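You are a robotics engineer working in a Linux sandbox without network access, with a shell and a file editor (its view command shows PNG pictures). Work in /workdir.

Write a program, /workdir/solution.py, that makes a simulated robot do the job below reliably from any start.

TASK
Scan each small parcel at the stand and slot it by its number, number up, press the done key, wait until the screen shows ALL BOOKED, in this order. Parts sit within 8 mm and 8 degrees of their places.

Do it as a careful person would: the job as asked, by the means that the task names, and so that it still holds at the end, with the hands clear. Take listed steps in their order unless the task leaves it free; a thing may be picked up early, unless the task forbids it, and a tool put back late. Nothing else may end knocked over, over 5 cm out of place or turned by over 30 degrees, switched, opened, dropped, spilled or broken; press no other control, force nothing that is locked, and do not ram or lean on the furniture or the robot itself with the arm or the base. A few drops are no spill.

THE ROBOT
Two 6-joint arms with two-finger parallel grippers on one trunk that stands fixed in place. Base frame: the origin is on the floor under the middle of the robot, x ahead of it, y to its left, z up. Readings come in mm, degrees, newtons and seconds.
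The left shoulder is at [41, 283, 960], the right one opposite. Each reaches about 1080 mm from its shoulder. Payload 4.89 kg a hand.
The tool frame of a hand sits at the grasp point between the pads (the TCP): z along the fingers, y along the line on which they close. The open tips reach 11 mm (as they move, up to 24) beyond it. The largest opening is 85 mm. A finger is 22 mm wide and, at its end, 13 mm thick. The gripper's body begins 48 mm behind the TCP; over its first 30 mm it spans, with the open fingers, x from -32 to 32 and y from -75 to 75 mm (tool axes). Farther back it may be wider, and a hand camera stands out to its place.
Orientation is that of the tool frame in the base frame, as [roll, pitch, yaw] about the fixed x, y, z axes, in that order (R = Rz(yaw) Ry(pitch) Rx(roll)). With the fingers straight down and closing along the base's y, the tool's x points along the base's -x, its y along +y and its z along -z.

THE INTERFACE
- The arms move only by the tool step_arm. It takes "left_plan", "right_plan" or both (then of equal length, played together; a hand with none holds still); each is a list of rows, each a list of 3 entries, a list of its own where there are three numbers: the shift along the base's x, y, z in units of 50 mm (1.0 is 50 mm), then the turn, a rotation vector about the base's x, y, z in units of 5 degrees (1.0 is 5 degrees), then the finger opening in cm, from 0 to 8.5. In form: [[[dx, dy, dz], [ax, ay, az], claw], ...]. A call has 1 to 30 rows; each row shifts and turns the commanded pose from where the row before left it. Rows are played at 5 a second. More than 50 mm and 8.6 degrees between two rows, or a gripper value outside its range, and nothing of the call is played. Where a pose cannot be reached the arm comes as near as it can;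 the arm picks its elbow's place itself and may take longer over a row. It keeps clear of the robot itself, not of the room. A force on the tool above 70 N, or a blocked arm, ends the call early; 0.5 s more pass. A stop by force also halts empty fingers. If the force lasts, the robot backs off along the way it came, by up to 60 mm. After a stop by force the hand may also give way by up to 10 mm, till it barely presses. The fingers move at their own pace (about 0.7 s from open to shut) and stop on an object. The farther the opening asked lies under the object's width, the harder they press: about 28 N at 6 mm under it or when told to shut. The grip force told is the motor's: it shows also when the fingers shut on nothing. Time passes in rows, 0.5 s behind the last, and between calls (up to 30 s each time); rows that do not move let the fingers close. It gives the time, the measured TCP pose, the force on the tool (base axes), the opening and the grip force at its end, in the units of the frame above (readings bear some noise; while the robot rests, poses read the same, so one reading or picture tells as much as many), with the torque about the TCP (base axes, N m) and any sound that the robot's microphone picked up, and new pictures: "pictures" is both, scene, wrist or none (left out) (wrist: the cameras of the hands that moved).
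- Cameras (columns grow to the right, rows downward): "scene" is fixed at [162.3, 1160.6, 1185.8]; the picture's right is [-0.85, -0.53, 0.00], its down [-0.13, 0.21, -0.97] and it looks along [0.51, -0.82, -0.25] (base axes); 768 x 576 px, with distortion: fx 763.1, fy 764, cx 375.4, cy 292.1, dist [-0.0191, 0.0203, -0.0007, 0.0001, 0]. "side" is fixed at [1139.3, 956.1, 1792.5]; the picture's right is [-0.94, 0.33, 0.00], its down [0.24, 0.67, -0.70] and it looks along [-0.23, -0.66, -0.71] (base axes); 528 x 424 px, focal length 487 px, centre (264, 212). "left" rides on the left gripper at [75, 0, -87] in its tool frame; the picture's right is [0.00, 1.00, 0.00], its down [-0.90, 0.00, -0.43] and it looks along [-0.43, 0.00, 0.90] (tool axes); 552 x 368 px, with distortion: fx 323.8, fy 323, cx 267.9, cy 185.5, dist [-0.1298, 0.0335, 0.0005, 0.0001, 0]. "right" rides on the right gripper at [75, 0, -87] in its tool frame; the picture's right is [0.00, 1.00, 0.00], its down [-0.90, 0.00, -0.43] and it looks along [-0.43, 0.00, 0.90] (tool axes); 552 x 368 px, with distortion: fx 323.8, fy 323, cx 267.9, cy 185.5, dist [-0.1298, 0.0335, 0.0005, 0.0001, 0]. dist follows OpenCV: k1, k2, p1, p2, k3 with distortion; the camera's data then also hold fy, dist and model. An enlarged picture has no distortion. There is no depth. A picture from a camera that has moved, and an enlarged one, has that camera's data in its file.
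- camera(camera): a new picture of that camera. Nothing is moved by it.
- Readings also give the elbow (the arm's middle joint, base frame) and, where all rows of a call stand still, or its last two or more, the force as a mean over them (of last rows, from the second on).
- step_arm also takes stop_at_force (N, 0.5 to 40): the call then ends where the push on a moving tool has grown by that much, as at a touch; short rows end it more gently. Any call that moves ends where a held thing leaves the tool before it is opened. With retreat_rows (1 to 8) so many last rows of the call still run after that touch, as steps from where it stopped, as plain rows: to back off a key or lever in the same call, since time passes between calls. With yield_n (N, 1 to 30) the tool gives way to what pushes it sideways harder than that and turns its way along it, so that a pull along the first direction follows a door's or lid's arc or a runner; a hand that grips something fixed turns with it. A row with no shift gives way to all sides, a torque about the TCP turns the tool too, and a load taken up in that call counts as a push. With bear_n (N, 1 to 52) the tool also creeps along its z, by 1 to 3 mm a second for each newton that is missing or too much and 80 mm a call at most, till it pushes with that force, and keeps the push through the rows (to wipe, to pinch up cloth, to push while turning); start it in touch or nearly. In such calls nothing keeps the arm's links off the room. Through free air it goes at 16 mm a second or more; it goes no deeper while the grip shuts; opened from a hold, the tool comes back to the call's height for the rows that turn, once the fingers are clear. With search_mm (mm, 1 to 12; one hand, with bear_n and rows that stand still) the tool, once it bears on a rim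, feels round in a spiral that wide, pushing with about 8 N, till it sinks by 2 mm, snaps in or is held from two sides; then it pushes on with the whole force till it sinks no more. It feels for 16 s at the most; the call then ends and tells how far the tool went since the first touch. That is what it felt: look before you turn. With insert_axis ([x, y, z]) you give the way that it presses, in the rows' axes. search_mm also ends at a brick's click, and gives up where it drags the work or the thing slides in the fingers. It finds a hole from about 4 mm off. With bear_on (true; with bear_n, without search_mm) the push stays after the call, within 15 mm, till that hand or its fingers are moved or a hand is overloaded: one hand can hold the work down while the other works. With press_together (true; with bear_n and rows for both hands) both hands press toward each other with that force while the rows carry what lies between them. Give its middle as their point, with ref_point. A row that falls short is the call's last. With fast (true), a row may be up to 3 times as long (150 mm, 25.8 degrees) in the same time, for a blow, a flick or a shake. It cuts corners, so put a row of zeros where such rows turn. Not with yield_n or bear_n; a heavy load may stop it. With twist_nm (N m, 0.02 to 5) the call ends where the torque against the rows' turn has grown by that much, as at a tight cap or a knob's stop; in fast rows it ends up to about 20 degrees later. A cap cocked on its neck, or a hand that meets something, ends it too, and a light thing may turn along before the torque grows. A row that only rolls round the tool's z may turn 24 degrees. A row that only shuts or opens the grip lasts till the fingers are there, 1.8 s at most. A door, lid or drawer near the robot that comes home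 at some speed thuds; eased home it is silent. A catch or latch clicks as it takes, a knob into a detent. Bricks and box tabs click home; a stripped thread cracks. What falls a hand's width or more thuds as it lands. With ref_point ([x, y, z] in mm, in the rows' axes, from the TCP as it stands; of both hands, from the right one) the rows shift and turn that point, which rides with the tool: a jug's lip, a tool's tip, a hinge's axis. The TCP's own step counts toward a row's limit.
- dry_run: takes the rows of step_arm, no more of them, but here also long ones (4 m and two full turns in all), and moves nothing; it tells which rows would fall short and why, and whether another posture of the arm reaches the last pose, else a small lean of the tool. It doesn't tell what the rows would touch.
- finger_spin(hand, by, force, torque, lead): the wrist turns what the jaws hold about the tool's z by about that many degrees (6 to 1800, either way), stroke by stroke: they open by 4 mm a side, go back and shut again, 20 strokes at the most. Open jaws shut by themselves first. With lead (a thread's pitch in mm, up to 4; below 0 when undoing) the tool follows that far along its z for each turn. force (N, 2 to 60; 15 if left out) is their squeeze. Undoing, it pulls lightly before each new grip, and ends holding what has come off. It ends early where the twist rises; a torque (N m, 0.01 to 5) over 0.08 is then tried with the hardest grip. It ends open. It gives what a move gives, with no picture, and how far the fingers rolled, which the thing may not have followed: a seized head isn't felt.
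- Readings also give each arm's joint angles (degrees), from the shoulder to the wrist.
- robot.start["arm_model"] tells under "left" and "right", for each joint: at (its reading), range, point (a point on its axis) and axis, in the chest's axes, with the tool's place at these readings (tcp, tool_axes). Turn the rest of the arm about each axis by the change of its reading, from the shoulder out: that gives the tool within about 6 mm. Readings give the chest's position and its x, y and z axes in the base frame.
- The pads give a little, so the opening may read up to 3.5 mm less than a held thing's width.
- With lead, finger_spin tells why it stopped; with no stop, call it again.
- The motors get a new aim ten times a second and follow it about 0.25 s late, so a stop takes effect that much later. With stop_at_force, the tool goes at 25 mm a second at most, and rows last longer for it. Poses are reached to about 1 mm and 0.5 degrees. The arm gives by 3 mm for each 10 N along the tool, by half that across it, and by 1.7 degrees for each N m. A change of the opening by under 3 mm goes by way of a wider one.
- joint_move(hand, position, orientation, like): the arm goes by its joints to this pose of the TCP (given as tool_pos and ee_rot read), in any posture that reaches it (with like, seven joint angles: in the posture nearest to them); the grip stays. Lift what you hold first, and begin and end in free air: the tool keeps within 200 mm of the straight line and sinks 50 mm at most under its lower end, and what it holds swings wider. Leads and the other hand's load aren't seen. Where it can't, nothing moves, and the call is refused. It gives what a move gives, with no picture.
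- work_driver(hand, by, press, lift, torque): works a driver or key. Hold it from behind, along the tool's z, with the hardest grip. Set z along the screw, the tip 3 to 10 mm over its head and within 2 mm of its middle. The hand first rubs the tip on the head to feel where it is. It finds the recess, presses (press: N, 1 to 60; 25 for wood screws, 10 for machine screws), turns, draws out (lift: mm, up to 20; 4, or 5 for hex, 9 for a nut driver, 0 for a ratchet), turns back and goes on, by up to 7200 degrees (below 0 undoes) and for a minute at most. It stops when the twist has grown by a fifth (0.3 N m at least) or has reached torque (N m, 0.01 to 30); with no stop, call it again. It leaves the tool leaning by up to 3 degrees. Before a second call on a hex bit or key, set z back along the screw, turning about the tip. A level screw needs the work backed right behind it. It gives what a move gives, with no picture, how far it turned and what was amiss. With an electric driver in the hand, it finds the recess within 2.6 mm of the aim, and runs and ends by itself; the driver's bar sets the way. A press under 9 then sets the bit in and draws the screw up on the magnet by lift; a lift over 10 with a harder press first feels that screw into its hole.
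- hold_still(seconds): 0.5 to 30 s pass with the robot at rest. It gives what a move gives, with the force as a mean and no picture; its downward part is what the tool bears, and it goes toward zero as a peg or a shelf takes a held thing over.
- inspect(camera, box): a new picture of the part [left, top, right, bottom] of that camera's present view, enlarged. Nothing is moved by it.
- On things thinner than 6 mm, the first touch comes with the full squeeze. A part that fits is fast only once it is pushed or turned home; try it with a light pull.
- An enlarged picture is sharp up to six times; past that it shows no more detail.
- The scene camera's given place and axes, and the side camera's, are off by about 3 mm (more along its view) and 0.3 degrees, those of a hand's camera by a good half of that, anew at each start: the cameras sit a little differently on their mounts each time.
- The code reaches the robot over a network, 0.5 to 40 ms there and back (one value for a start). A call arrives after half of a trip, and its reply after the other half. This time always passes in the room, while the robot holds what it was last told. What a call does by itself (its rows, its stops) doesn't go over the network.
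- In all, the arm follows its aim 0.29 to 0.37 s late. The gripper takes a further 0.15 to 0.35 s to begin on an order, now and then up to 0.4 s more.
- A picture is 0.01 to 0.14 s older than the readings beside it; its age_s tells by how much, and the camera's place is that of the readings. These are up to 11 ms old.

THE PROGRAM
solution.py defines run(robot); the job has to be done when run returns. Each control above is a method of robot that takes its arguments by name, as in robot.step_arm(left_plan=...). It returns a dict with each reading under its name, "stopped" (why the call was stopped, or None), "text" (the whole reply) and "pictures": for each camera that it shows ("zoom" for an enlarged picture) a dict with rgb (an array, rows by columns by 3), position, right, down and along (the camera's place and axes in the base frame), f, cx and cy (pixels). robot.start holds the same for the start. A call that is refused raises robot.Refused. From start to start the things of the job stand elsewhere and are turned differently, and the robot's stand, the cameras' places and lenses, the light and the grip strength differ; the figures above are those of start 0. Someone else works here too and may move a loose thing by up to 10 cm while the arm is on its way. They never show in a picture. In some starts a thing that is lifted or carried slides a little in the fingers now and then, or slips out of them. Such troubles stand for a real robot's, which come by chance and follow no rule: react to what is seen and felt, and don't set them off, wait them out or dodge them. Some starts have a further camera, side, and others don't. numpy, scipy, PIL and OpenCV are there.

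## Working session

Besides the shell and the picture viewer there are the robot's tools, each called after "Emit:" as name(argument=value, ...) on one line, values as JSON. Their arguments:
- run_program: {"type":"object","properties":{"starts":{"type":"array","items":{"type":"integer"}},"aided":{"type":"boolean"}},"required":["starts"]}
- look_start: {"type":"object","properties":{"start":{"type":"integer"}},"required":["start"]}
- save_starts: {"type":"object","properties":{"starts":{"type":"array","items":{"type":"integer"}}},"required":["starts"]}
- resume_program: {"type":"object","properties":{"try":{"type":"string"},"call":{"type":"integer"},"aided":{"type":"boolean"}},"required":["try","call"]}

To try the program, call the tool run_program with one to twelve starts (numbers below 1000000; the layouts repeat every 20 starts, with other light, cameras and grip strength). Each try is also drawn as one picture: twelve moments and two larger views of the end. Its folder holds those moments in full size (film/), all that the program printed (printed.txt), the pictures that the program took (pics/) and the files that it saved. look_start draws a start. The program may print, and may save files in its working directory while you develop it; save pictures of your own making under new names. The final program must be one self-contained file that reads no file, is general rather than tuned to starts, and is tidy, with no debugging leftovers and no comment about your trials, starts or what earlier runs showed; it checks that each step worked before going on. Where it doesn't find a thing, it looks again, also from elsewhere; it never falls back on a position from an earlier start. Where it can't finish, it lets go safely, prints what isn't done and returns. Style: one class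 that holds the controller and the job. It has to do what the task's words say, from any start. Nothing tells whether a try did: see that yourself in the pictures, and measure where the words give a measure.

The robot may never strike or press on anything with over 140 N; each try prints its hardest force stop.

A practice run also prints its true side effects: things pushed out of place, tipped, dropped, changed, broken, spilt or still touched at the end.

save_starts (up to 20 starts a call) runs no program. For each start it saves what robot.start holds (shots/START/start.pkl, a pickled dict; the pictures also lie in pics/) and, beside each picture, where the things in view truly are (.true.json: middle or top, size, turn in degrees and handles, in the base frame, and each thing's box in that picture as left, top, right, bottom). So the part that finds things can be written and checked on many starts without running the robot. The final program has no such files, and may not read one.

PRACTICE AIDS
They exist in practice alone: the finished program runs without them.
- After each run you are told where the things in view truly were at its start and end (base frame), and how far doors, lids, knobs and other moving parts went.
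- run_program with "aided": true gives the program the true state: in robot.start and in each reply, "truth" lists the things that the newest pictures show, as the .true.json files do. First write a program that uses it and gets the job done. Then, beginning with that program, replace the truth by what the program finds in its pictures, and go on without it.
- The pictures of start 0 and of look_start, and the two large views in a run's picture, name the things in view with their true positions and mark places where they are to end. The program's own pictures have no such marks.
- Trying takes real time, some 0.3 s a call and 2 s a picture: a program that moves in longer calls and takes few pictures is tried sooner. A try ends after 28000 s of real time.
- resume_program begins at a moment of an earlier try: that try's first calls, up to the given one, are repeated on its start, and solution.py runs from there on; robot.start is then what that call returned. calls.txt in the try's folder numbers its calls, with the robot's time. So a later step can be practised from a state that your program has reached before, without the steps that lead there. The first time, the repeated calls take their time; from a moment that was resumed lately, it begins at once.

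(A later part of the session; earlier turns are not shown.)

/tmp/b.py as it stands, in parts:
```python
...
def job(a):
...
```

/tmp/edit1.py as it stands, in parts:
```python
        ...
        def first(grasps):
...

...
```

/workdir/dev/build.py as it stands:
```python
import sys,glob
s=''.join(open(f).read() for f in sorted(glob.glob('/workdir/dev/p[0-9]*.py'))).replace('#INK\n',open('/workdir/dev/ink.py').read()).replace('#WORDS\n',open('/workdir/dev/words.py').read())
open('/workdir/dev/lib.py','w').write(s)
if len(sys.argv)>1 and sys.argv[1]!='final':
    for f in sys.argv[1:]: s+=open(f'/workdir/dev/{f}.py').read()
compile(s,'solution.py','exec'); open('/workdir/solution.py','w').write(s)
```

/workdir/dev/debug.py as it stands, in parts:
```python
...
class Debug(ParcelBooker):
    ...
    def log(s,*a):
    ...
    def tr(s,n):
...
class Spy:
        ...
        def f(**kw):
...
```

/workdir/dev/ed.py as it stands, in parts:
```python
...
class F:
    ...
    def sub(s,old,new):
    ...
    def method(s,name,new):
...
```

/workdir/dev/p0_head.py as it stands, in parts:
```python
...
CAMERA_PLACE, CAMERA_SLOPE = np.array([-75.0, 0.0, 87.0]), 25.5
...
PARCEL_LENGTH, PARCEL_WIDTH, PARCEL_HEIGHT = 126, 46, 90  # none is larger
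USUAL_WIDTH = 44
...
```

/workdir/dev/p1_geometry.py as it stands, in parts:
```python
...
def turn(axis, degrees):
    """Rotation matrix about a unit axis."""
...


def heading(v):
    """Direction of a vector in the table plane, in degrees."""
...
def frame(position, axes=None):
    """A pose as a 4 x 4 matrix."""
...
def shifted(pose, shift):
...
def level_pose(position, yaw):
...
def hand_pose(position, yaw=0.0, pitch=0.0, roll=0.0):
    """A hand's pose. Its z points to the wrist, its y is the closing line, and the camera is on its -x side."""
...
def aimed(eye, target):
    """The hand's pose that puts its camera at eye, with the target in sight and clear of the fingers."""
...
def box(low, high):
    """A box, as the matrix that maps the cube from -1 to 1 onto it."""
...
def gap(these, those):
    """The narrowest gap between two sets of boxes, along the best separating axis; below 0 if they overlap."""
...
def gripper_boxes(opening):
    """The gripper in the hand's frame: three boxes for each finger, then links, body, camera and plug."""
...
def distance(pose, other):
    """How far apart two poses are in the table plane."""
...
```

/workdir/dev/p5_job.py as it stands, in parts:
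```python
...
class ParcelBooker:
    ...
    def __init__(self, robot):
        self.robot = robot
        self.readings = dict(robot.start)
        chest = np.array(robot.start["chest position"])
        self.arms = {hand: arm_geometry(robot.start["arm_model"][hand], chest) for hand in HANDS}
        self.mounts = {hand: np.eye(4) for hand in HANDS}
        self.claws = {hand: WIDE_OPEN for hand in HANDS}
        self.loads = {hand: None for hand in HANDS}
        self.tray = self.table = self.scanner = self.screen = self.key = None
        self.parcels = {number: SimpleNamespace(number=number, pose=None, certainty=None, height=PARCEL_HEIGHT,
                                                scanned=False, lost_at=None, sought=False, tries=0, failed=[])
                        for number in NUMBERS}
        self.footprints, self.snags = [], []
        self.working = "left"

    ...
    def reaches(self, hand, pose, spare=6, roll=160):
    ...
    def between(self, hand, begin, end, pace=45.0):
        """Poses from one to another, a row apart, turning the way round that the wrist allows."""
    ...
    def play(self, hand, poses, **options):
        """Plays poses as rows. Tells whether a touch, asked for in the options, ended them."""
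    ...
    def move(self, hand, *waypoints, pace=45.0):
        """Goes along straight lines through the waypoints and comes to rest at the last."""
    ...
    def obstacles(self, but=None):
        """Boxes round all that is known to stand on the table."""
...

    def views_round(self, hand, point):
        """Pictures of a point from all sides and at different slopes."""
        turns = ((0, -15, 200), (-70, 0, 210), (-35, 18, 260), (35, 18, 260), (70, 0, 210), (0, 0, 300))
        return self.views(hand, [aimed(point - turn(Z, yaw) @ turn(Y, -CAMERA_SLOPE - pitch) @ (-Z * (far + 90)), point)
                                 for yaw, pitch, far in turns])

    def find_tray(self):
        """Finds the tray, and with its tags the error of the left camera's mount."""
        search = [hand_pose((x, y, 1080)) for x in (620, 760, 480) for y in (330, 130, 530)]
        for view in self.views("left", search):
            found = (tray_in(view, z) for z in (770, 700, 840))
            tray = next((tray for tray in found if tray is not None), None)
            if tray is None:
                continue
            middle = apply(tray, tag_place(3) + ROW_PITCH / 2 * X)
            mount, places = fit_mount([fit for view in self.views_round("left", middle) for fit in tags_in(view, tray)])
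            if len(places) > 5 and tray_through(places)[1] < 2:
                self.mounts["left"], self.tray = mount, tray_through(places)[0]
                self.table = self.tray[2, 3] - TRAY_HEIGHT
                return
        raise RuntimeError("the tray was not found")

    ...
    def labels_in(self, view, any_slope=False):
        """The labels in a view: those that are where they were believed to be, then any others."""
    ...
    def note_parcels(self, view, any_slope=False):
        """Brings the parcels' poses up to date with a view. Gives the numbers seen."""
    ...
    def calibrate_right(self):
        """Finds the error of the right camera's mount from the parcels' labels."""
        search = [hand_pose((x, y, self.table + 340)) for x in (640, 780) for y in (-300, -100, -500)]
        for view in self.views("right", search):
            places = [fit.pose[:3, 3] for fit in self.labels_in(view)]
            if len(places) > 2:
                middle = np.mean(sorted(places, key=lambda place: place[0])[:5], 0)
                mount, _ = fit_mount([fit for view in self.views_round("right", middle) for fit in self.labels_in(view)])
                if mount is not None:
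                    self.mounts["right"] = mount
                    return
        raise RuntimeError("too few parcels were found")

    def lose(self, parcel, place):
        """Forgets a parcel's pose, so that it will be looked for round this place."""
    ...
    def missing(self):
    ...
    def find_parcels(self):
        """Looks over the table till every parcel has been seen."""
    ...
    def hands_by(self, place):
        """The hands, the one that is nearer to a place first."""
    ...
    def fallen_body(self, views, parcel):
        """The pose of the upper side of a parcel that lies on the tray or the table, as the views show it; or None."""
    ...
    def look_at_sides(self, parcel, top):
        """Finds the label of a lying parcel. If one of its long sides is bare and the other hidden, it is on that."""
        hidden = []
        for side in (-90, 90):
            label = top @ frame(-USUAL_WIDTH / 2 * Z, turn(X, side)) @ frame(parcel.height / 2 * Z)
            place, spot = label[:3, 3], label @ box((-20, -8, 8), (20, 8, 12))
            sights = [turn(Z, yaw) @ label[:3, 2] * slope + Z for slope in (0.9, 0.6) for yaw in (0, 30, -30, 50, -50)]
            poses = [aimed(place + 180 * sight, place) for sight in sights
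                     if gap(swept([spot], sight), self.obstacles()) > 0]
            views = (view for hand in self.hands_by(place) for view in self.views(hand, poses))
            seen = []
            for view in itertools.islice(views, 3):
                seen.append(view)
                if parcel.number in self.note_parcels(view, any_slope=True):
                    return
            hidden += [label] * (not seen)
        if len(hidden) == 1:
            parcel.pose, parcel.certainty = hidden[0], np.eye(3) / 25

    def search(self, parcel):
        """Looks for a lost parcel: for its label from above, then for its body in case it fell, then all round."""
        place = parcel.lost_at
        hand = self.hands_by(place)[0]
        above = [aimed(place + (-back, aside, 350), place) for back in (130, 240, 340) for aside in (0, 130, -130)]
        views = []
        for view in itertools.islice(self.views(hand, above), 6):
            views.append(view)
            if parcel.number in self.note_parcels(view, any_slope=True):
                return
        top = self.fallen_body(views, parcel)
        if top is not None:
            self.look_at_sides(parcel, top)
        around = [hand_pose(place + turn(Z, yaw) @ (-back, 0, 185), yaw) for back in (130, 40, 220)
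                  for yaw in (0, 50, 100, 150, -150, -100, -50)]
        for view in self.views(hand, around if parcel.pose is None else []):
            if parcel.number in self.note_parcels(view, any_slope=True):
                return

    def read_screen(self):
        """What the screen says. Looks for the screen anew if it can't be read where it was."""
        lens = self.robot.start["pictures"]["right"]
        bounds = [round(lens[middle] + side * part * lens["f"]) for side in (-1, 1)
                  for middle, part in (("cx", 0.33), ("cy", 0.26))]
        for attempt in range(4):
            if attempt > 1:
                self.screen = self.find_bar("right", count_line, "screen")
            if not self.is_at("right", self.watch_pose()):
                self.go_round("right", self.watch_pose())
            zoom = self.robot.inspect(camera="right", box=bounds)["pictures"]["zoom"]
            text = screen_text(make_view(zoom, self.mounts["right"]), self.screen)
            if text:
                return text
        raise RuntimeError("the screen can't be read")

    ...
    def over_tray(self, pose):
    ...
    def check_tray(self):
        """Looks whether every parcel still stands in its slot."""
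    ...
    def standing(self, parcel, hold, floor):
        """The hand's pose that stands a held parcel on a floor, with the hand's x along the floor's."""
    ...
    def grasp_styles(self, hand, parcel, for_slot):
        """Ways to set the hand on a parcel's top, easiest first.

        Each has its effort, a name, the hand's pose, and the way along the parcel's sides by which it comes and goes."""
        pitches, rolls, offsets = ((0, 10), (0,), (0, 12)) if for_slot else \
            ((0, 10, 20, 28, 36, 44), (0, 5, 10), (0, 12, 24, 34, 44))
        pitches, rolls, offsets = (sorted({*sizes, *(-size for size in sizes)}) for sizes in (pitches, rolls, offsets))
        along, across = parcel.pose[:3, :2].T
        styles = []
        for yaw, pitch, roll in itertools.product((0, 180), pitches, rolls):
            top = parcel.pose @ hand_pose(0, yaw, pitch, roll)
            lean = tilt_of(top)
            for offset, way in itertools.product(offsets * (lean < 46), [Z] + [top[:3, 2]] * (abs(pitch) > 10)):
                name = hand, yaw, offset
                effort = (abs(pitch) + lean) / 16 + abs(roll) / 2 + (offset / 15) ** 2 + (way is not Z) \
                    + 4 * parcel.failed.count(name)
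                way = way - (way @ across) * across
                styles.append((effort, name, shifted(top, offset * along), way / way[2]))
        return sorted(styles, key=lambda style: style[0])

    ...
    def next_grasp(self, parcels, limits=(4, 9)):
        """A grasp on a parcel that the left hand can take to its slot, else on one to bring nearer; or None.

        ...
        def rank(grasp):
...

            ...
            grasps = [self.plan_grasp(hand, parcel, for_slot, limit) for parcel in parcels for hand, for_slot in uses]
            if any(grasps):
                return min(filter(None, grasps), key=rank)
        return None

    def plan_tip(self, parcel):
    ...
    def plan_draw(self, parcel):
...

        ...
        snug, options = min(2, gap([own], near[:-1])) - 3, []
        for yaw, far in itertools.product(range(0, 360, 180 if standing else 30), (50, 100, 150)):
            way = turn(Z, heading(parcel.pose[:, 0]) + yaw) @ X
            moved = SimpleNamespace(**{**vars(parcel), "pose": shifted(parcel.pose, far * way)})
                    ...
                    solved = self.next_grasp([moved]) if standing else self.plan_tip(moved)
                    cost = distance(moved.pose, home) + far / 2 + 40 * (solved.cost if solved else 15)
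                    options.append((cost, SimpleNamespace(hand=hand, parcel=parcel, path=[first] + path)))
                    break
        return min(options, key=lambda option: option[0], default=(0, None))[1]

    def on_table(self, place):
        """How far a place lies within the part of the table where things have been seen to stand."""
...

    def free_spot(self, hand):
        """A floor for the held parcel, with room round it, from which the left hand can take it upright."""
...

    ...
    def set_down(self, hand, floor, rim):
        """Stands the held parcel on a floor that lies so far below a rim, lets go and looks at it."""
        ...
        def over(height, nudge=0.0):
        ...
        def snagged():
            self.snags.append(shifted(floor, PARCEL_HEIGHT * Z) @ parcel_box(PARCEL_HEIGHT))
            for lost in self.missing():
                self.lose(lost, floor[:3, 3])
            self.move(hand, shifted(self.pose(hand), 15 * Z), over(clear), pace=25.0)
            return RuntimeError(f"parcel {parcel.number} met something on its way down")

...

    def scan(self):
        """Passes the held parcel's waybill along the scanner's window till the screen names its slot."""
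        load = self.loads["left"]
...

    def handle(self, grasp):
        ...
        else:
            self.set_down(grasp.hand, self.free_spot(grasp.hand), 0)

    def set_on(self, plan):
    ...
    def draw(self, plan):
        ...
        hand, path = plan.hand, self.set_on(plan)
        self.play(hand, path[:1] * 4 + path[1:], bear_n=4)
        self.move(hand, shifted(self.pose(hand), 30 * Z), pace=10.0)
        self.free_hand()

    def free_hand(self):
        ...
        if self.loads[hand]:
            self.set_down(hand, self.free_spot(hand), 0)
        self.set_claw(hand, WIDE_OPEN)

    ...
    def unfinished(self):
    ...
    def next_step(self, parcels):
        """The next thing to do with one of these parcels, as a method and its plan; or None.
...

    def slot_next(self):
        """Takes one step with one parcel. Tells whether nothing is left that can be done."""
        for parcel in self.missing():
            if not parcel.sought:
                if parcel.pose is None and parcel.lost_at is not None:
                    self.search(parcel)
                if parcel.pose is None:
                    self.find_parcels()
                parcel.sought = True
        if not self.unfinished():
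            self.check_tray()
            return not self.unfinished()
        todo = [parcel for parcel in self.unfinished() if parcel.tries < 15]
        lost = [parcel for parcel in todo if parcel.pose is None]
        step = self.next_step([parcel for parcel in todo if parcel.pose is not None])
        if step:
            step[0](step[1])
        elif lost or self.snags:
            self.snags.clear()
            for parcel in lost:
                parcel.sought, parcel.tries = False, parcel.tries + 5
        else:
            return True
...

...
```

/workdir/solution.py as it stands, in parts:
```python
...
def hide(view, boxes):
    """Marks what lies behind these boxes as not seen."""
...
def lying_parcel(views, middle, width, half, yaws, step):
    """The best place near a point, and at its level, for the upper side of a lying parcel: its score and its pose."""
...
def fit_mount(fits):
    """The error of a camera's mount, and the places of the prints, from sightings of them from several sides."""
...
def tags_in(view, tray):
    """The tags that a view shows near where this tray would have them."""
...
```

```bash
cd /workdir/dev; cat p0_head.py p1_geometry.py; cat debug.py plansim.py stress.py
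```

```text
"""Books in small parcels: scans each at the stand, stands it in its numbered slot, then presses the done key.

Lengths are in mm and angles in degrees. Poses are 4 x 4 matrices in the base frame; a parcel's pose is that of
the number label on its top, with x along the parcel and z up."""
import contextlib
import functools
import itertools
from types import SimpleNamespace

import cv2
import numpy as np
from scipy.ndimage import map_coordinates
from scipy.optimize import least_squares
from scipy.spatial.transform import Rotation

X, Y, Z = np.eye(3)
CORNERS = np.array(list(itertools.product((-1.0, 1.0), repeat=3)))
HANDS = ("left", "right")
NUMBERS = range(1, 11)

# The robot.
TOOL_TO_HAND = np.diag([-1.0, 1.0, -1.0])
CAMERA_PLACE, CAMERA_SLOPE = np.array([-75.0, 0.0, 87.0]), 25.5
WIDE_OPEN, SHUT = 85, 0
FINGER_REACH, FINGER_WIDTH = 24, 22
GRASP_DEPTHS = (14, 10, 6, 2, -2, -6)  # of the grasp point under a parcel's top

# The things of the job.
PARCEL_LENGTH, PARCEL_WIDTH, PARCEL_HEIGHT = 126, 46, 90  # none is larger
USUAL_WIDTH = 44
SLOT_PITCH, ROW_PITCH = 70, 156
TRAY_HEIGHT, SLOT_DEPTH = 34, 28
KEY_HEIGHT = 27
SCREEN_LEAN = 18

# The room that the fixed things take: from the first tag, the key's top, the scanner's window, the screen's count.
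TRAY_BOX = (-13, -4.7 * SLOT_PITCH, -TRAY_HEIGHT), (2 * ROW_PITCH, 0.7 * SLOT_PITCH, 0)
KEY_BOX = (-42, -42, -KEY_HEIGHT), (42, 42, 0)
SCANNER_BOX = (-4, -35, -26), (135, 35, 30)
STAND_BOX = (35, -35, -190), (160, 35, 0)
SCREEN_BOX = (-20, -115, -170), (80, 115, 110)

# Outlines of the numbers on the parcels' labels and the tray's tags, in fifths of a mm from the top left corner.
#INK
PRINTS = {"label": ((34, 50), LABEL_INK), "tag": ((34, 20), TAG_INK)}
UNDERLINE = 17.3  # from the middle of a label

# Outlines of the words that matter on the screen. Its numbers are in the type of the tags.
#WORDS


# ---------------------------------------------------------------- geometry

def turn(axis, degrees):
    """Rotation matrix about a unit axis."""
    return cv2.Rodrigues(np.radians(degrees) * np.asarray(axis, float))[0]


def heading(v):
    """Direction of a vector in the table plane, in degrees."""
    return float(np.degrees(np.arctan2(v[1], v[0])))


def wrap(degrees, period=360.0):
    return (degrees + period / 2) % period - period / 2


def frame(position, axes=None):
    """A pose as a 4 x 4 matrix."""
    pose = np.eye(4)
    pose[:3, 3] = position
    if axes is not None:
        pose[:3, :3] = axes
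    return pose


def apply(pose, points):
    return np.asarray(points, float) @ pose[:3, :3].T + pose[:3, 3]


def tilt_of(pose):
    """Angle between a pose's z axis and the vertical, in degrees."""
    return float(np.degrees(np.arccos(np.clip(pose[2, 2], -1, 1))))


def shifted(pose, shift):
    return frame(pose[:3, 3] + shift, pose[:3, :3])


def level_pose(position, yaw):
    return frame(position, turn(Z, yaw))


def hand_pose(position, yaw=0.0, pitch=0.0, roll=0.0):
    """A hand's pose. Its z points to the wrist, its y is the closing line, and the camera is on its -x side."""
    return frame(position, turn(Z, yaw) @ turn(Y, -pitch) @ turn(X, roll))


def aimed(eye, target):
    """The hand's pose that puts its camera at eye, with the target in sight and clear of the fingers."""
    sight = np.subtract(target, eye)
    pitch = np.degrees(np.arctan2(np.hypot(*sight[:2]), -sight[2])) - CAMERA_SLOPE + 3
    return hand_pose(eye, heading(sight), pitch) @ frame(-CAMERA_PLACE)


def box(low, high):
    """A box, as the matrix that maps the cube from -1 to 1 onto it."""
    return frame(np.add(high, low) / 2, np.diag(np.subtract(high, low) / 2))


def gap(these, those):
    """The narrowest gap between two sets of boxes, along the best separating axis; below 0 if they overlap."""
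    if not len(these) or not len(those):
        return np.inf
    these, those = np.repeat(these, len(those), 0), np.tile(those, (len(these), 1, 1))
    offsets = (these - those)[:, :3, 3:]
    edges = np.concatenate([these[:, :3, :3], those[:, :3, :3]], 2)

    def apart(axes, pairs):
        axes = axes / np.linalg.norm(axes, axis=2, keepdims=True)
        return (np.abs(axes @ offsets[pairs])[..., 0] - np.abs(axes @ edges[pairs]).sum(2)).max(1)

    faces = edges.swapaxes(1, 2)
    gaps = apart(faces, slice(None))
    close = gaps < gaps.min() + 15
    across = np.cross(faces[close, :3, None], faces[close, None, 3:]).reshape(-1, 9, 3) + 1e-3 * Z
    gaps[close] = np.maximum(gaps[close], apart(across, close))
    return float(gaps.min())


def swept(boxes, way, heights=(0, 20, 45, 75, 110)):
    """Boxes at several heights as they rise along a way."""
    return np.concatenate([frame(height * way) @ np.array(boxes) for height in heights])


@functools.lru_cache(None)
def gripper_boxes(opening):
    """The gripper in the hand's frame: three boxes for each finger, then links, body, camera and plug."""
    half = opening / 2
    joint = 74.4 - np.sqrt(57.15 ** 2 - (half - 4.9) ** 2)
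    side = [box((-11, half, joint - 43), (11, half + 13, joint - 12)),
            box((-14, half, joint - 12), (14, half + 17, joint + 8)),
            box((-14, half + 10, joint - 4), (14, half + 32, joint + 14)),
            box((-20, 58, 30), (20, 77, 95))]
    return np.array([np.diag([1, sign, 1, 1]) @ part for part in side for sign in (1, -1)]
                    + [box((-32, -45, 46), (32, 45, 100)), box((-40, -40, 100), (40, 40, 290)),
                       box((-100, -15, 80), (-35, 15, 125)), box((35, -15, 78), (55, 15, 120))])


def parcel_box(height):
    """The room that a parcel may take, in the frame of its label."""
    return box((-PARCEL_LENGTH / 2, -PARCEL_WIDTH / 2, -height), (PARCEL_LENGTH / 2, PARCEL_WIDTH / 2, 0))


def tipping_path(parcel, yaw, lean):
    """Poses of the shut hand that tip a parcel from its side onto its foot, leaning so far at the most.

    The fingertips press on the upper side, next to the foot, and turn with the parcel about the foot's lower edge.
    The last three poses push it past its balance, let it settle and leave it."""
    outward, up = parcel.pose[:3, 2], parcel.pose[:3, 1] * np.sign(parcel.pose[2, 1])
    edge = frame(parcel.pose[:3, 3] - parcel.height * outward - USUAL_WIDTH / 2 * up,
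                 np.column_stack([outward, np.cross(up, outward), up]))
    raised = 90 - tilt_of(parcel.pose)
    poses = [edge @ hand_pose(0, 0, angle) @ hand_pose((24, 0, USUAL_WIDTH), 0, min(0, lean - raised - angle))
             @ hand_pose((-FINGER_WIDTH / 2, 0, FINGER_REACH), yaw) for angle in np.arange(0, 46 - raised, 2.5)]
    level = level_pose(0, heading(outward))
    return poses + [shifted(poses[-1], apply(level, shift)) for shift in ((-12, 0, -14), (-38, 0, 0), (-50, 0, 50))]


def arm_geometry(model, chest):
    """The base and the link lengths of an arm."""
    points, axes = np.array(model["point"], float), np.array(model["axis"], float)
    tool = np.array(model["tool_axes"], float)[2]
    to_wrist = (model["tcp"] - points[5]) @ tool
    links = sum(np.linalg.norm(np.cross(points[end] - points[begin], axes[1])) for begin, end in ((1, 3), (3, 4)))
    return SimpleNamespace(base=points[0] + chest, links=links, to_wrist=to_wrist,
                           offset=(model["tcp"] - to_wrist * tool - points[0]) @ axes[1],
                           across_wrist=abs((points[6] - points[4]) @ axes[5]))


def arm_posture(arm, pose):
    """For a pose of the hand: the arm's direction, how much reach it has to spare, and the wrist's roll."""
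    up = pose[:3, 2]
    wrist = pose[:3, 3] + arm.to_wrist * up - arm.base
    azimuth = heading(wrist) - np.degrees(np.arcsin(np.clip(arm.offset / np.hypot(*wrist[:2]), -1, 1)))
    normal = turn(Z, azimuth)[:, 1]
    ahead = np.cross(normal, up)
    ahead /= np.linalg.norm(ahead)
    spare = arm.links - np.linalg.norm(np.cross(wrist - arm.across_wrist * ahead, normal))
    return azimuth, spare, heading((pose[:3, 0] @ ahead, -pose[:3, 1] @ ahead))


def distance(pose, other):
    """How far apart two poses are in the table plane."""
    return float(np.linalg.norm(pose[:2, 3] - other[:2, 3]))




# ---- development wrapper (not part of the final program)
import pickle, time, traceback
np.set_printoptions(precision=1, suppress=True, linewidth=170)
NUM={114:7,118:2,121:10,125:5,116:3,120:9,124:1,115:6,119:4,122:8}
RESCAN=False
class Debug(ParcelBooker):
    truth={}
    def log(s,*a):
        with open('log.txt','a') as f: print(f"[{s.readings['time_s']:.0f}s c{s.robot.n}]",*a,file=f)
    def tr(s,n):
        t=s.robot.truth.get(n)
        return t and (t['centre'],t['yaw'],t['tilt'])
    def handle(s,g):
        rel=np.linalg.inv(g.parcel.pose)@g.pose
        s.log('HANDLE',g.parcel.number,g.hand,'slot' if g.for_slot else 'relay','cost %.1f room %.1f open %d tilt %.0f way %.1f'%(g.cost,g.room,g.opening,tilt_of(g.pose),np.hypot(*g.way[:2])),rel[:3,3],g.pose[:3,3])
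        try: super().handle(g)
        except RuntimeError as e:
            s.log('TROUBLE',e,s.tr(g.parcel.number),s.pose(g.hand)[:3,3])
            if 'slipped' in str(e): s.robot.camera(camera='scene'); s.robot.camera(camera=g.hand); s.log('SLIP',s.robot.truth.get(g.parcel.number))
            raise
        p=g.parcel
        if g.for_slot:
            r=np.linalg.inv(s.slot(p.number))@p.pose; s.log('  slotted',r[:3,3],'%.1f'%wrap(heading(r[:,0]),180),s.tr(p.number))
    def update_hold(s,h):
        old=s.loads[h].hold; ok=super().update_hold(h); new=s.loads[h].hold; E=np.linalg.inv(old)@new
        rv=np.degrees(cv2.Rodrigues(E[:3,:3])[0].ravel())
        if not ok or np.abs(new-old)[:3,3].max()>1.2 or np.abs(rv).max()>1.2: s.log('  hold',ok,new[:3,3],'change',(new-old)[:3,3],rv)
        return ok
    def feel(s,h,g,f):
        r=super().feel(h,g,f)
        if r and (not s.loads[h] or s.pose(h)[2,3]-g[2,3]>8 or s.pose(h)[2,3]-g[2,3]<2): s.log('  touch',s.pose(h)[:3,3]-g[:3,3])
        return r
    def read_screen(s):
        t=super().read_screen(); s.log('  screen',t.message[-2:],t.count); return t
    def approach(s,g):
        old=g.parcel.pose; g=super().approach(g); d=(g.parcel.pose-old)[:3,3]
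        t=s.robot.truth.get(g.parcel.number)
        s.log('  approach: update',d,'error',t and g.parcel.pose[:3,3]-(t['centre'][:2]+[t['foot_top_z'][1]]),'room %.1f open %d'%(g.room,g.opening)); return g
    def survey(s):
        super().survey()
        s.log('tray',s.tray[:3,3],'%.2f'%heading(s.tray[:,0]),'scanner',s.scanner[:3,3],'%.0f'%heading(s.scanner[:,0]),'screen',s.screen[:3,3],'%.0f'%heading(s.screen[:,0]),'key',s.key[:3,3],'mounts',s.mounts['left'][:3,3],s.mounts['right'][:3,3])
        s.log('missing',[p.number for p in s.missing()],[(n,p.pose[:3,3]-(s.robot.truth[n]['centre'][:2]+[s.robot.truth[n]['foot_top_z'][1]])) for n,p in s.parcels.items() if p.pose is not None and n in s.robot.truth and np.abs(p.pose[:3,3]-(s.robot.truth[n]['centre'][:2]+[s.robot.truth[n]['foot_top_z'][1]])).max()>4]); return True
    def scan(s):
        super().scan()
        if RESCAN and sum(p.scanned for p in s.parcels.values())==2:
            s.travel('left',shifted(s.pose('left'),(-100,-150,0))); s.readings.update(s.robot.hold_still(seconds=8)); s.log('RESCAN'); s.read_screen(); super().scan(); s.log('RESCAN done')
    def search(s,p):
        super().search(p); s.log('  search',p.number,p.pose is not None and (p.pose[:3,3],round(tilt_of(p.pose))),s.tr(p.number))
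    def fallen_body(s,v,p):
        t=time.process_time(); top=super().fallen_body(v,p); s.log('  body',len(v),top is not None and (top[:3,3],round(heading(top[:,0]))),s.tr(p.number),'%.0fs'%(time.process_time()-t)); return top
    def shot(s,n):
        s.robot.camera(camera='scene'); return s.tr(n)
    def stand_up(s,g):
        p=g.parcel; s.log('TIP',p.number,g.hand,'label',p.pose[:3,3],'n %.0f tilt %.0f'%(heading(p.pose[:,2]),tilt_of(p.pose)),'lean %.0f'%tilt_of(g.path[-4]),s.tr(p.number))
        try: super().stand_up(g)
        finally: s.log('  tipped',s.shot(p.number))
    def draw(s,g):
        p=g.parcel; s.log('DRAW',p.number,g.hand,(g.path[-1]-g.path[0])[:3,3],'lean %.0f'%tilt_of(g.path[0]),s.tr(p.number))
        try: super().draw(g)
        finally: s.log('  drawn',s.shot(p.number))
class Spy:
    def __init__(s,r): s.r=r; s.n=0; s.start=r.start; s.Refused=r.Refused; s.truth={}; s.take(r.start)
    def take(s,o):
        for t in o.get('truth') or []:
            if t['name']=='small parcel':
                n=NUM[max(t['size'])]; old=s.truth.get(n); s.truth[n]=t
    def __getattr__(s,k):
        def f(**kw):
            s.n+=1; o=getattr(s.r,k)(**kw); s.take(o)
            ex=[l for l in o['text'].split('\n') if not l.startswith(('left_','right_','chest','time','left j','right j','taken')) and 'as much as was asked' not in l and 'of its own' not in l]
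            if ex: print(f'c{s.n}',k,ex,file=open('log.txt','a'))
            if o.get('pictures'):
                st=getattr(s,'job',None)
                pickle.dump(dict(truth=o.get('truth'),st={a:b for a,b in st.readings.items() if a not in('pictures','arm_model','truth')},mounts=st.mounts,screen=st.screen,table=st.table,tray=st.tray),open(f'c{s.n:03d}.pkl','wb'))
            return o
        return f
def run(robot):
    spy=Spy(robot); job=spy.job=Debug(spy); t=time.time()
    try: job.run()
    except Exception: job.log('CRASH',traceback.format_exc()[-900:]); print('CRASH')
    job.log('END real %.0f s'%(time.time()-t),'unfinished',[p.number for p in job.unfinished()] if job.tray is not None else None)
import sys,glob,json,time; sys.path.insert(0,'/workdir/dev')
from rp import *
def layout(s):
    T={}; off=None
    for f in glob.glob(f'/workdir/shots/{s}/pics/*.true.json'):
        for t in json.load(open(f))['things']:
            if t['name']=='small parcel': T[NUM[max(t['size'])]]=t
            if t['name']=='done key': off=np.r_[(t.get('centre') or t.get('top'))[:2],0]-(723,60,0)
            if t['name']=='arrivals screen' and off is None: off=np.r_[(t.get('centre') or t.get('top'))[:2],0]-(1125,-170,0)
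    return T,off
class R:
    class Refused(Exception): pass
class Sim(ParcelBooker):
    def __init__(s,start,rng=None):
        r=R(); r.start=pickle.load(open(f'/workdir/shots/{start}/start.pkl','rb')); super().__init__(r)
        T,off=layout(start); s.table=740; s.out=[]
        s.tray=frame(off+(638,468,774)); s.scanner=frame(off+(927,60,929)); s.screen=frame(off+(1094,-171,900)); s.key=frame(off+(722,60,767))
        s.P={h:super(Sim,s).pose(h) for h in HANDS}
        for n,t in T.items():
            p=s.parcels[n]; p.height=t['size'][2]; p.pose=level_pose(t['centre'][:2]+[740+p.height],t['yaw']); s.footprints.append(p.pose[:2,3])
        for n in set(NUMBERS)-set(T):
            p=s.parcels[n]; p.height=80; p.pose=s.slot(n)@frame(80*Z); p.scanned=True
        if rng:
            for n in rng.choice(list(T),2,replace=False):
                p=s.parcels[n]
                for _ in range(60):
                    d=rng.uniform(-100,100,2)
                    q=shifted(p.pose,np.r_[d,0])@level_pose(0,rng.uniform(-20,20))
                    if np.hypot(*d)<100 and q[0,3]>630+off[0] and gap([q@parcel_box(p.height)],s.obstacles(but=p))>1: p.pose=q; break
    def pose(s,h): return s.P[h]
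    def opening(s,h): return 44 if s.claws[h]==0 else s.claws[h]
    def play(s,h,poses,**k):
        for p in poses:
            if not s.reaches(h,p,-3,178): s.out.append(f'unreach {h} {p[:3,3]} {arm_posture(s.arms[h],p)[1]:.0f}'); break
        s.P[h]=poses[-1]
        if s.loads[h]: s.last=poses[-1]@s.loads[h].hold
        return False
    def see_again(s,h,p):
        if p.pose is None: p.pose=shifted(s.last,5*Z)
    def update_hold(s,h): return True
    def screen_comes_to(s,*a): return True
    def check_tray(s): pass
    def draw(s,g):
        p=g.parcel; d=(g.path[-1]-g.path[0])[:3,3]; s.out.append('%d%sDRAW(%.0f,t%.0f)'%(p.number,g.hand[0],np.linalg.norm(d),tilt_of(g.path[0]))); p.pose=shifted(p.pose,d); p.tries+=1
    def handle(s,g):
        s.out.append('%d%s%s(%.0f,t%.0f)'%(g.parcel.number,g.hand[0],'S' if g.for_slot else '-',g.cost,tilt_of(g.pose))); super().handle(g)
if __name__=='__main__':
    cv2.setNumThreads(1)
    a,b,seed=map(int,sys.argv[1:4])
    for st in range(a,b):
        j=Sim(st,np.random.default_rng(seed*100+st) if seed else None); t=time.process_time()
        try: j.persist(j.slot_next,4)
        except RuntimeError as e: print(e)
        print(st,'%.0fs'%(time.process_time()-t),' '.join(j.out),'LEFT',[(p.number,p.pose is not None and p.pose[:2,3],p.pose is not None and round(heading(p.pose[:,0]))) for p in j.unfinished()],flush=True)

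class Stress(Debug):
    "development only: lets parcels fall askew at random places on their way"
    def survey(s):
        super().survey(); s.rng=np.random.default_rng(int(abs(s.robot.start['left_tool_pos'][0]*1000+s.parcels[1].pose[0,3]*1e4))%100000)
        s.when=set(s.rng.choice(14,3,replace=False)); s.count=0; s.after=False; return True
    def play(s,h,poses,**k):
        r=super().play(h,poses,**k)
        if 'bear_n' in k or getattr(s,'after',False): s.log('   play',k,'off',(s.pose(h)-poses[-1])[:3,3],'F',s.readings[h+'_ft_force'])
        s.after='bear_n' in k
        return r
    def set_down(s,h,floor,rim):
        s.count+=1
        if s.count-1 in s.when:
            p=s.loads[h].parcel; here=s.pose(h); goal=s.standing(p,s.loads[h].hold,floor); a=s.rng.uniform(0.1,1)
            path=s.between(h,here,frame((*goal[:2,3],s.table+190),goal[:3,:3]),10); q=path[int(a*(len(path)-1))]; q=frame((*q[:2,3],s.table+192),q[:3,:3])@hand_pose(0,0,0,s.rng.choice([-27,27]))
            if s.reaches(h,q) and gap(q@s.hand_boxes(h),s.obstacles())>3 and distance(q,s.key)>110:
                s.travel(h,q); s.loads[h]=None; s.set_claw(h,85); s.lose(p,q[:3,3]); s.readings.update(s.robot.hold_still(seconds=1)); s.log('DROP',p.number,q[:3,3],s.shot(p.number))
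                raise RuntimeError('dropped on purpose')
            s.when.add(s.count)
        return super().set_down(h,floor,rim)
Debug=Stress
```

```bash
cd /workdir/dev; rm -rf /tmp/dev_v4; cp -r /workdir/dev /tmp/dev_v4; cat > /tmp/fix1.py <<'EOF'
import sys; sys.path.insert(0,'/workdir/dev')
from ed import F
with F('p0_head.py') as f:
    f.sub('''# The things of the job.
''','''# When to give up: after so many tries with one parcel, or so many seconds with all of them.
MOST_TRIES, MOST_SECONDS = 15, 2000

# The things of the job.
''')
with F('p1_geometry.py') as f:
    f.sub('hand_pose((24, 0, USUAL_WIDTH)','hand_pose((26, 0, USUAL_WIDTH)')
with F('p5_job.py') as f:
    f.sub('''        self.parcels = {number: SimpleNamespace(number=number, pose=None, certainty=None, height=PARCEL_HEIGHT,
                                                scanned=False, lost_at=None, sought=False, tries=0, failed=[])
''','''        self.parcels = {number: SimpleNamespace(number=number, pose=None, certainty=None, height=PARCEL_HEIGHT,
                                                scanned=False, lost_at=None, sought=False, tries=0, failed=[], drawn=[])
''')
    f.method('views_round','''
    def views_round(self, hand, point):
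        """Pictures of a point from all sides and at different slopes."""
        turns = ((0, -15, 290), (-70, 0, 300), (-35, 18, 350), (35, 18, 350), (70, 0, 300), (0, 0, 390))
        return self.views(hand, [aimed(point + turn(Z, yaw) @ turn(Y, -CAMERA_SLOPE - pitch) @ (far * Z), point)
                                 for yaw, pitch, far in turns])

    def views_near(self, place, poses):
        """Pictures from those of the poses that either hand can reach, first the hand that is nearer to a place."""
        return (view for hand in self.hands_by(place) for view in self.views(hand, poses))
''')
    f.sub('''            mount, places = fit_mount([fit for view in self.views_round("left", middle) for fit in tags_in(view, tray)])
''','''            views = self.views_round("left", middle)
            mount, places = fit_mount([fit for view in views for fit in tags_in(view, tray)])
''')
    f.sub('''                mount, _ = fit_mount([fit for view in self.views_round("right", middle) for fit in self.labels_in(view)])
''','''                views = self.views_round("right", middle)
                mount, _ = fit_mount([fit for view in views for fit in self.labels_in(view)])
''')
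    f.method('fallen_body','''
    def fallen_bodies(self, views, parcel):
        """Where the views seem to show a parcel lying on the tray or the table: its upper side, likeliest first."""
        found = []
        for floor, known in ((self.tray[2, 3], [part for part in self.obstacles() if part[2, 3] > self.tray[2, 3]]),
                             (self.table, self.obstacles())):
            for view in views:
                hide(view, known)
            middle = np.r_[parcel.lost_at[:2], floor + USUAL_WIDTH]
            score, top = lying_parcel(views, middle, parcel.height, 300, range(0, 180, 4), 2)
            _, top = lying_parcel(views, top[:3, 3], parcel.height, 85, heading(top[:, 0]) + np.arange(-4, 5), 1)
            if score > 0.72 and self.over_tray(top) == (floor > self.table):
                found.append((distance(top, frame(middle)) / 1500 - score, top))
        return [top for _, top in sorted(found, key=lambda body: body[0])]
''')
    f.sub('''            views = (view for hand in self.hands_by(place) for view in self.views(hand, poses))
            seen = []
            for view in itertools.islice(views, 3):
''','''            seen = []
            for view in itertools.islice(self.views_near(place, poses), 3):
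''')
    f.method('search','''
    def search(self, parcel):
        """Looks for a lost parcel: for its label from above, then for its body in case it fell, then all round."""
        place, views = parcel.lost_at, []
        above = [aimed(place + (-back, aside, 350), place) for back in (130, 240, 340) for aside in (0, 130, -130)]
        for view in itertools.islice(self.views_near(place, above), 6):
            views.append(view)
            if parcel.number in self.note_parcels(view, any_slope=True):
                return
        for top in self.fallen_bodies(views, parcel):
            self.look_at_sides(parcel, top)
            if parcel.pose is not None:
                return
        for yaw in (0, 45, 90, 135, 180, -135, -90, -45):
            around = [aimed(place + turn(Z, yaw) @ (-back, 0, 250), place + 30 * Z) for back in (260, 190, 130)]
            for view in itertools.islice(self.views_near(place, around), 1):
                if parcel.number in self.note_parcels(view, any_slope=True):
                    return
''')
    f.sub('''        Each has its effort, a name, the hand's pose, and the way along the parcel's sides by which it comes and goes."""
        pitches, rolls, offsets = ((0, 10), (0,), (0, 12)) if for_slot else \\
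            ((0, 10, 20, 28, 36, 44), (0, 5, 10), (0, 12, 24, 34, 44))
''','''        Each has its effort, a name, the hand's pose, and the way along the parcel's sides that it comes and goes."""
        pitches, rolls, offsets = ((0, 10), (0,), (0, 12)) if for_slot else \\
            ((0, 10, 20, 28, 36, 44, 48), (0, 5, 10), (0, 12, 24, 34, 44))
''')
    f.sub('''            if any(grasps):
                return min(filter(None, grasps), key=rank)
        return None
''','''            for grasp in sorted(filter(None, grasps), key=rank):
                if grasp.for_slot or self.brings_nearer(grasp):
                    return grasp
        return None

    def brings_nearer(self, grasp):
        """Tells whether a grasp can take its parcel to a free spot where the left hand gets at it."""
        load = SimpleNamespace(parcel=grasp.parcel, hold=np.linalg.inv(grasp.pose) @ grasp.parcel.pose)
        floor = self.free_spot(grasp.hand, load)
        return floor is not None and self.is_handy(floor)
''')
    f.sub('''        for yaw, far in itertools.product(range(0, 360, 180 if standing else 30), (50, 100, 150)):
''','''        for yaw, far in itertools.product(range(0, 360, 180 if standing else 30), (25, 50, 100, 150)):
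''')
    f.sub('''                    cost = distance(moved.pose, home) + far / 2 + 40 * (solved.cost if solved else 15)
                    options.append((cost, SimpleNamespace(hand=hand, parcel=parcel, path=[first] + path)))
                    break
''','''                    cost = distance(moved.pose, home) + abs(far - 50) / 2 + 40 * (solved.cost if solved else 15) \\
                        + 150 * sum(way @ earlier > 0.9 for earlier in parcel.drawn)
                    if solved or not self.over_tray(parcel.pose):
                        options.append((cost, SimpleNamespace(hand=hand, parcel=parcel, path=[first] + path, way=way)))
                    break
''')
    f.method('free_spot','''
    def is_handy(self, floor):
        """Tells whether the left hand can take a parcel upright from a floor."""
        return self.reaches("left", shifted(floor, 200 * Z), 25)

    def free_spot(self, hand, load):
        """A floor for a hand's load, with room round it and if possible a handy one; or None."""
        known = np.array(self.footprints + [self.key[:2, 3]])
        others = self.obstacles(but=load.parcel) + self.snags
        spots = []
        for x, y in itertools.product(*(np.arange(low, high, 25) for low, high in zip(known.min(0), known.max(0)))):
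            if self.on_table((x, y)) < 10:
                continue
            for yaw in (0, 25, -25, 60):
                floor = level_pose((x, y, self.table), yaw)
                pose = self.standing(load.parcel, load.hold, floor)
                if self.reaches(hand, shifted(pose, 110 * Z), 12, 140):
                    room = min(gap([floor @ box((-65, -45, 0), (65, 45, 90))], others),
                               gap(pose @ gripper_boxes(60), others))
                    merit = min(room, 45) - distance(floor, self.pose(hand)) / 40 - abs(yaw) / 10
                    spots += [(100 * self.is_handy(floor) + merit, floor)] * (room > 3)
        return max(spots, key=lambda spot: spot[0], default=(0, None))[1]
''')
    f.sub('''            for lost in self.missing():
                self.lose(lost, floor[:3, 3])
            self.move(hand, shifted(self.pose(hand), 15 * Z), over(clear), pace=25.0)
''','''            parcel.tries += 2
            for lost in self.missing():
                self.lose(lost, floor[:3, 3])
            self.move(hand, shifted(self.pose(hand), 15 * Z), over(clear), pace=25.0)
''')
    f.sub('''    def scan(self):
''','''    def put_aside(self, hand):
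        floor = self.free_spot(hand, self.loads[hand])
        if floor is None:
            self.snags.clear()
            raise RuntimeError("there is no free spot on the table")
        self.set_down(hand, floor, 0)

    def scan(self):
''')
    f.sub('''            self.set_down(grasp.hand, self.free_spot(grasp.hand), 0)
''','''            self.put_aside(grasp.hand)
''')
    f.sub('''            self.set_down(hand, self.free_spot(hand), 0)
''','''            self.put_aside(hand)
''')
    f.sub('''        self.play(hand, path[:1] * 4 + path[1:], bear_n=4)
        self.move(hand, shifted(self.pose(hand), 30 * Z), pace=10.0)
''','''        plan.parcel.drawn.append(plan.way)
        self.play(hand, path[:1] * 4 + path[1:], bear_n=4)
        self.play(hand, self.between(hand, self.pose(hand), shifted(self.pose(hand), 40 * Z), 10.0))
''')
    f.method('slot_next','''
    def slot_next(self):
        """Takes one step with one parcel. Tells whether nothing is left that can be done."""
        if not self.unfinished():
            self.check_tray()
            return not self.unfinished()
        todo = [parcel for parcel in self.unfinished() if parcel.tries < MOST_TRIES]
        if not todo or self.readings["time_s"] > MOST_SECONDS:
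            return True
        lost = [parcel for parcel in todo if parcel.pose is None]
        if unsought := [parcel for parcel in lost if not parcel.sought]:
            self.seek(unsought[0])
        elif step := self.next_step([parcel for parcel in todo if parcel.pose is not None]):
            step[0](step[1])
        elif lost or self.snags:
            self.snags.clear()
            for parcel in lost:
                parcel.sought = False
        else:
            return True
        return False
''')
    f.sub('''    def read_screen(self):
''','''    def seek(self, parcel):
        """Looks for a parcel where it was lost, then all over the table."""
        parcel.tries += 1
        if parcel.lost_at is not None:
            self.search(parcel)
        if parcel.pose is None:
            parcel.tries += 3
            self.find_parcels()
        parcel.sought = True

    def read_screen(self):
''')
with F('debug.py') as f:
    f.sub('''    def fallen_body(s,v,p):
        t=time.process_time(); top=super().fallen_body(v,p); s.log('  body',len(v),top is not None and (top[:3,3],round(heading(top[:,0]))),s.tr(p.number),'%.0fs'%(time.process_time()-t)); return top
''','''    def fallen_bodies(s,v,p):
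        t=time.process_time(); tops=super().fallen_bodies(v,p); s.log('  body',len(v),[(top[:3,3],round(heading(top[:,0]))) for top in tops],s.tr(p.number),'%.0fs'%(time.process_time()-t)); return tops
''')
EOF
python3 /tmp/fix1.py && python3 build.py final && awk 'length>120{print FILENAME": "FNR": "length}' /workdir/solution.py; python3 -m pyflakes /workdir/solution.py 2>&1 | head; nproc; cat rp.py
```

```text
/workdir/solution.py: 298: 123
python3.13: No module named pyflakes
2
import sys,glob,pickle; sys.path.insert(0,'/workdir/dev')
import numpy as np,cv2,geo
from lib import *
from mont import mont
np.set_printoptions(precision=1,suppress=True,linewidth=200)
NUM={114:7,118:2,121:10,125:5,116:3,120:9,124:1,115:6,119:4,122:8}
def shots(run):
    "yields call number, png, dict"
    calls=[l.split() for l in open(run+'/calls.txt').read().split('\n') if 'inspect' in l or 'camera' in l]
    fs=sorted([f for f in glob.glob(run+'/pics/*.png') if not f.split('/')[-1].startswith('000')],key=lambda f:int(f.split('/')[-1].split('_')[0]))
    for c,f in zip(calls,fs):
        try: yield int(c[0]),f,pickle.load(open(f'{run}/c{int(c[0]):03d}.pkl','rb'))
        except FileNotFoundError: pass
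def view_of(f,d):
    h='left' if 'left' in f else 'right'
    v=make_view(geo.loadpic(f),d['mounts'][h])
    if 'zoom' not in f:
        st=d['st']; P=frame(st[h+'_tool_pos'],Rotation.from_euler('xyz',st[h+'_ee_rot'],degrees=True).as_matrix()@TOOL_TO_HAND)
        hide(v,P@gripper_boxes(round(st[h+'_gripper_width']))[:6]); v.hand=P
    return v
def truths(d):
    return {NUM[max(t['size'])]:t for t in d['truth'] or [] if t['name']=='small parcel'}
def img(a): return a[...,::-1].clip(0,255).astype(np.uint8)
```

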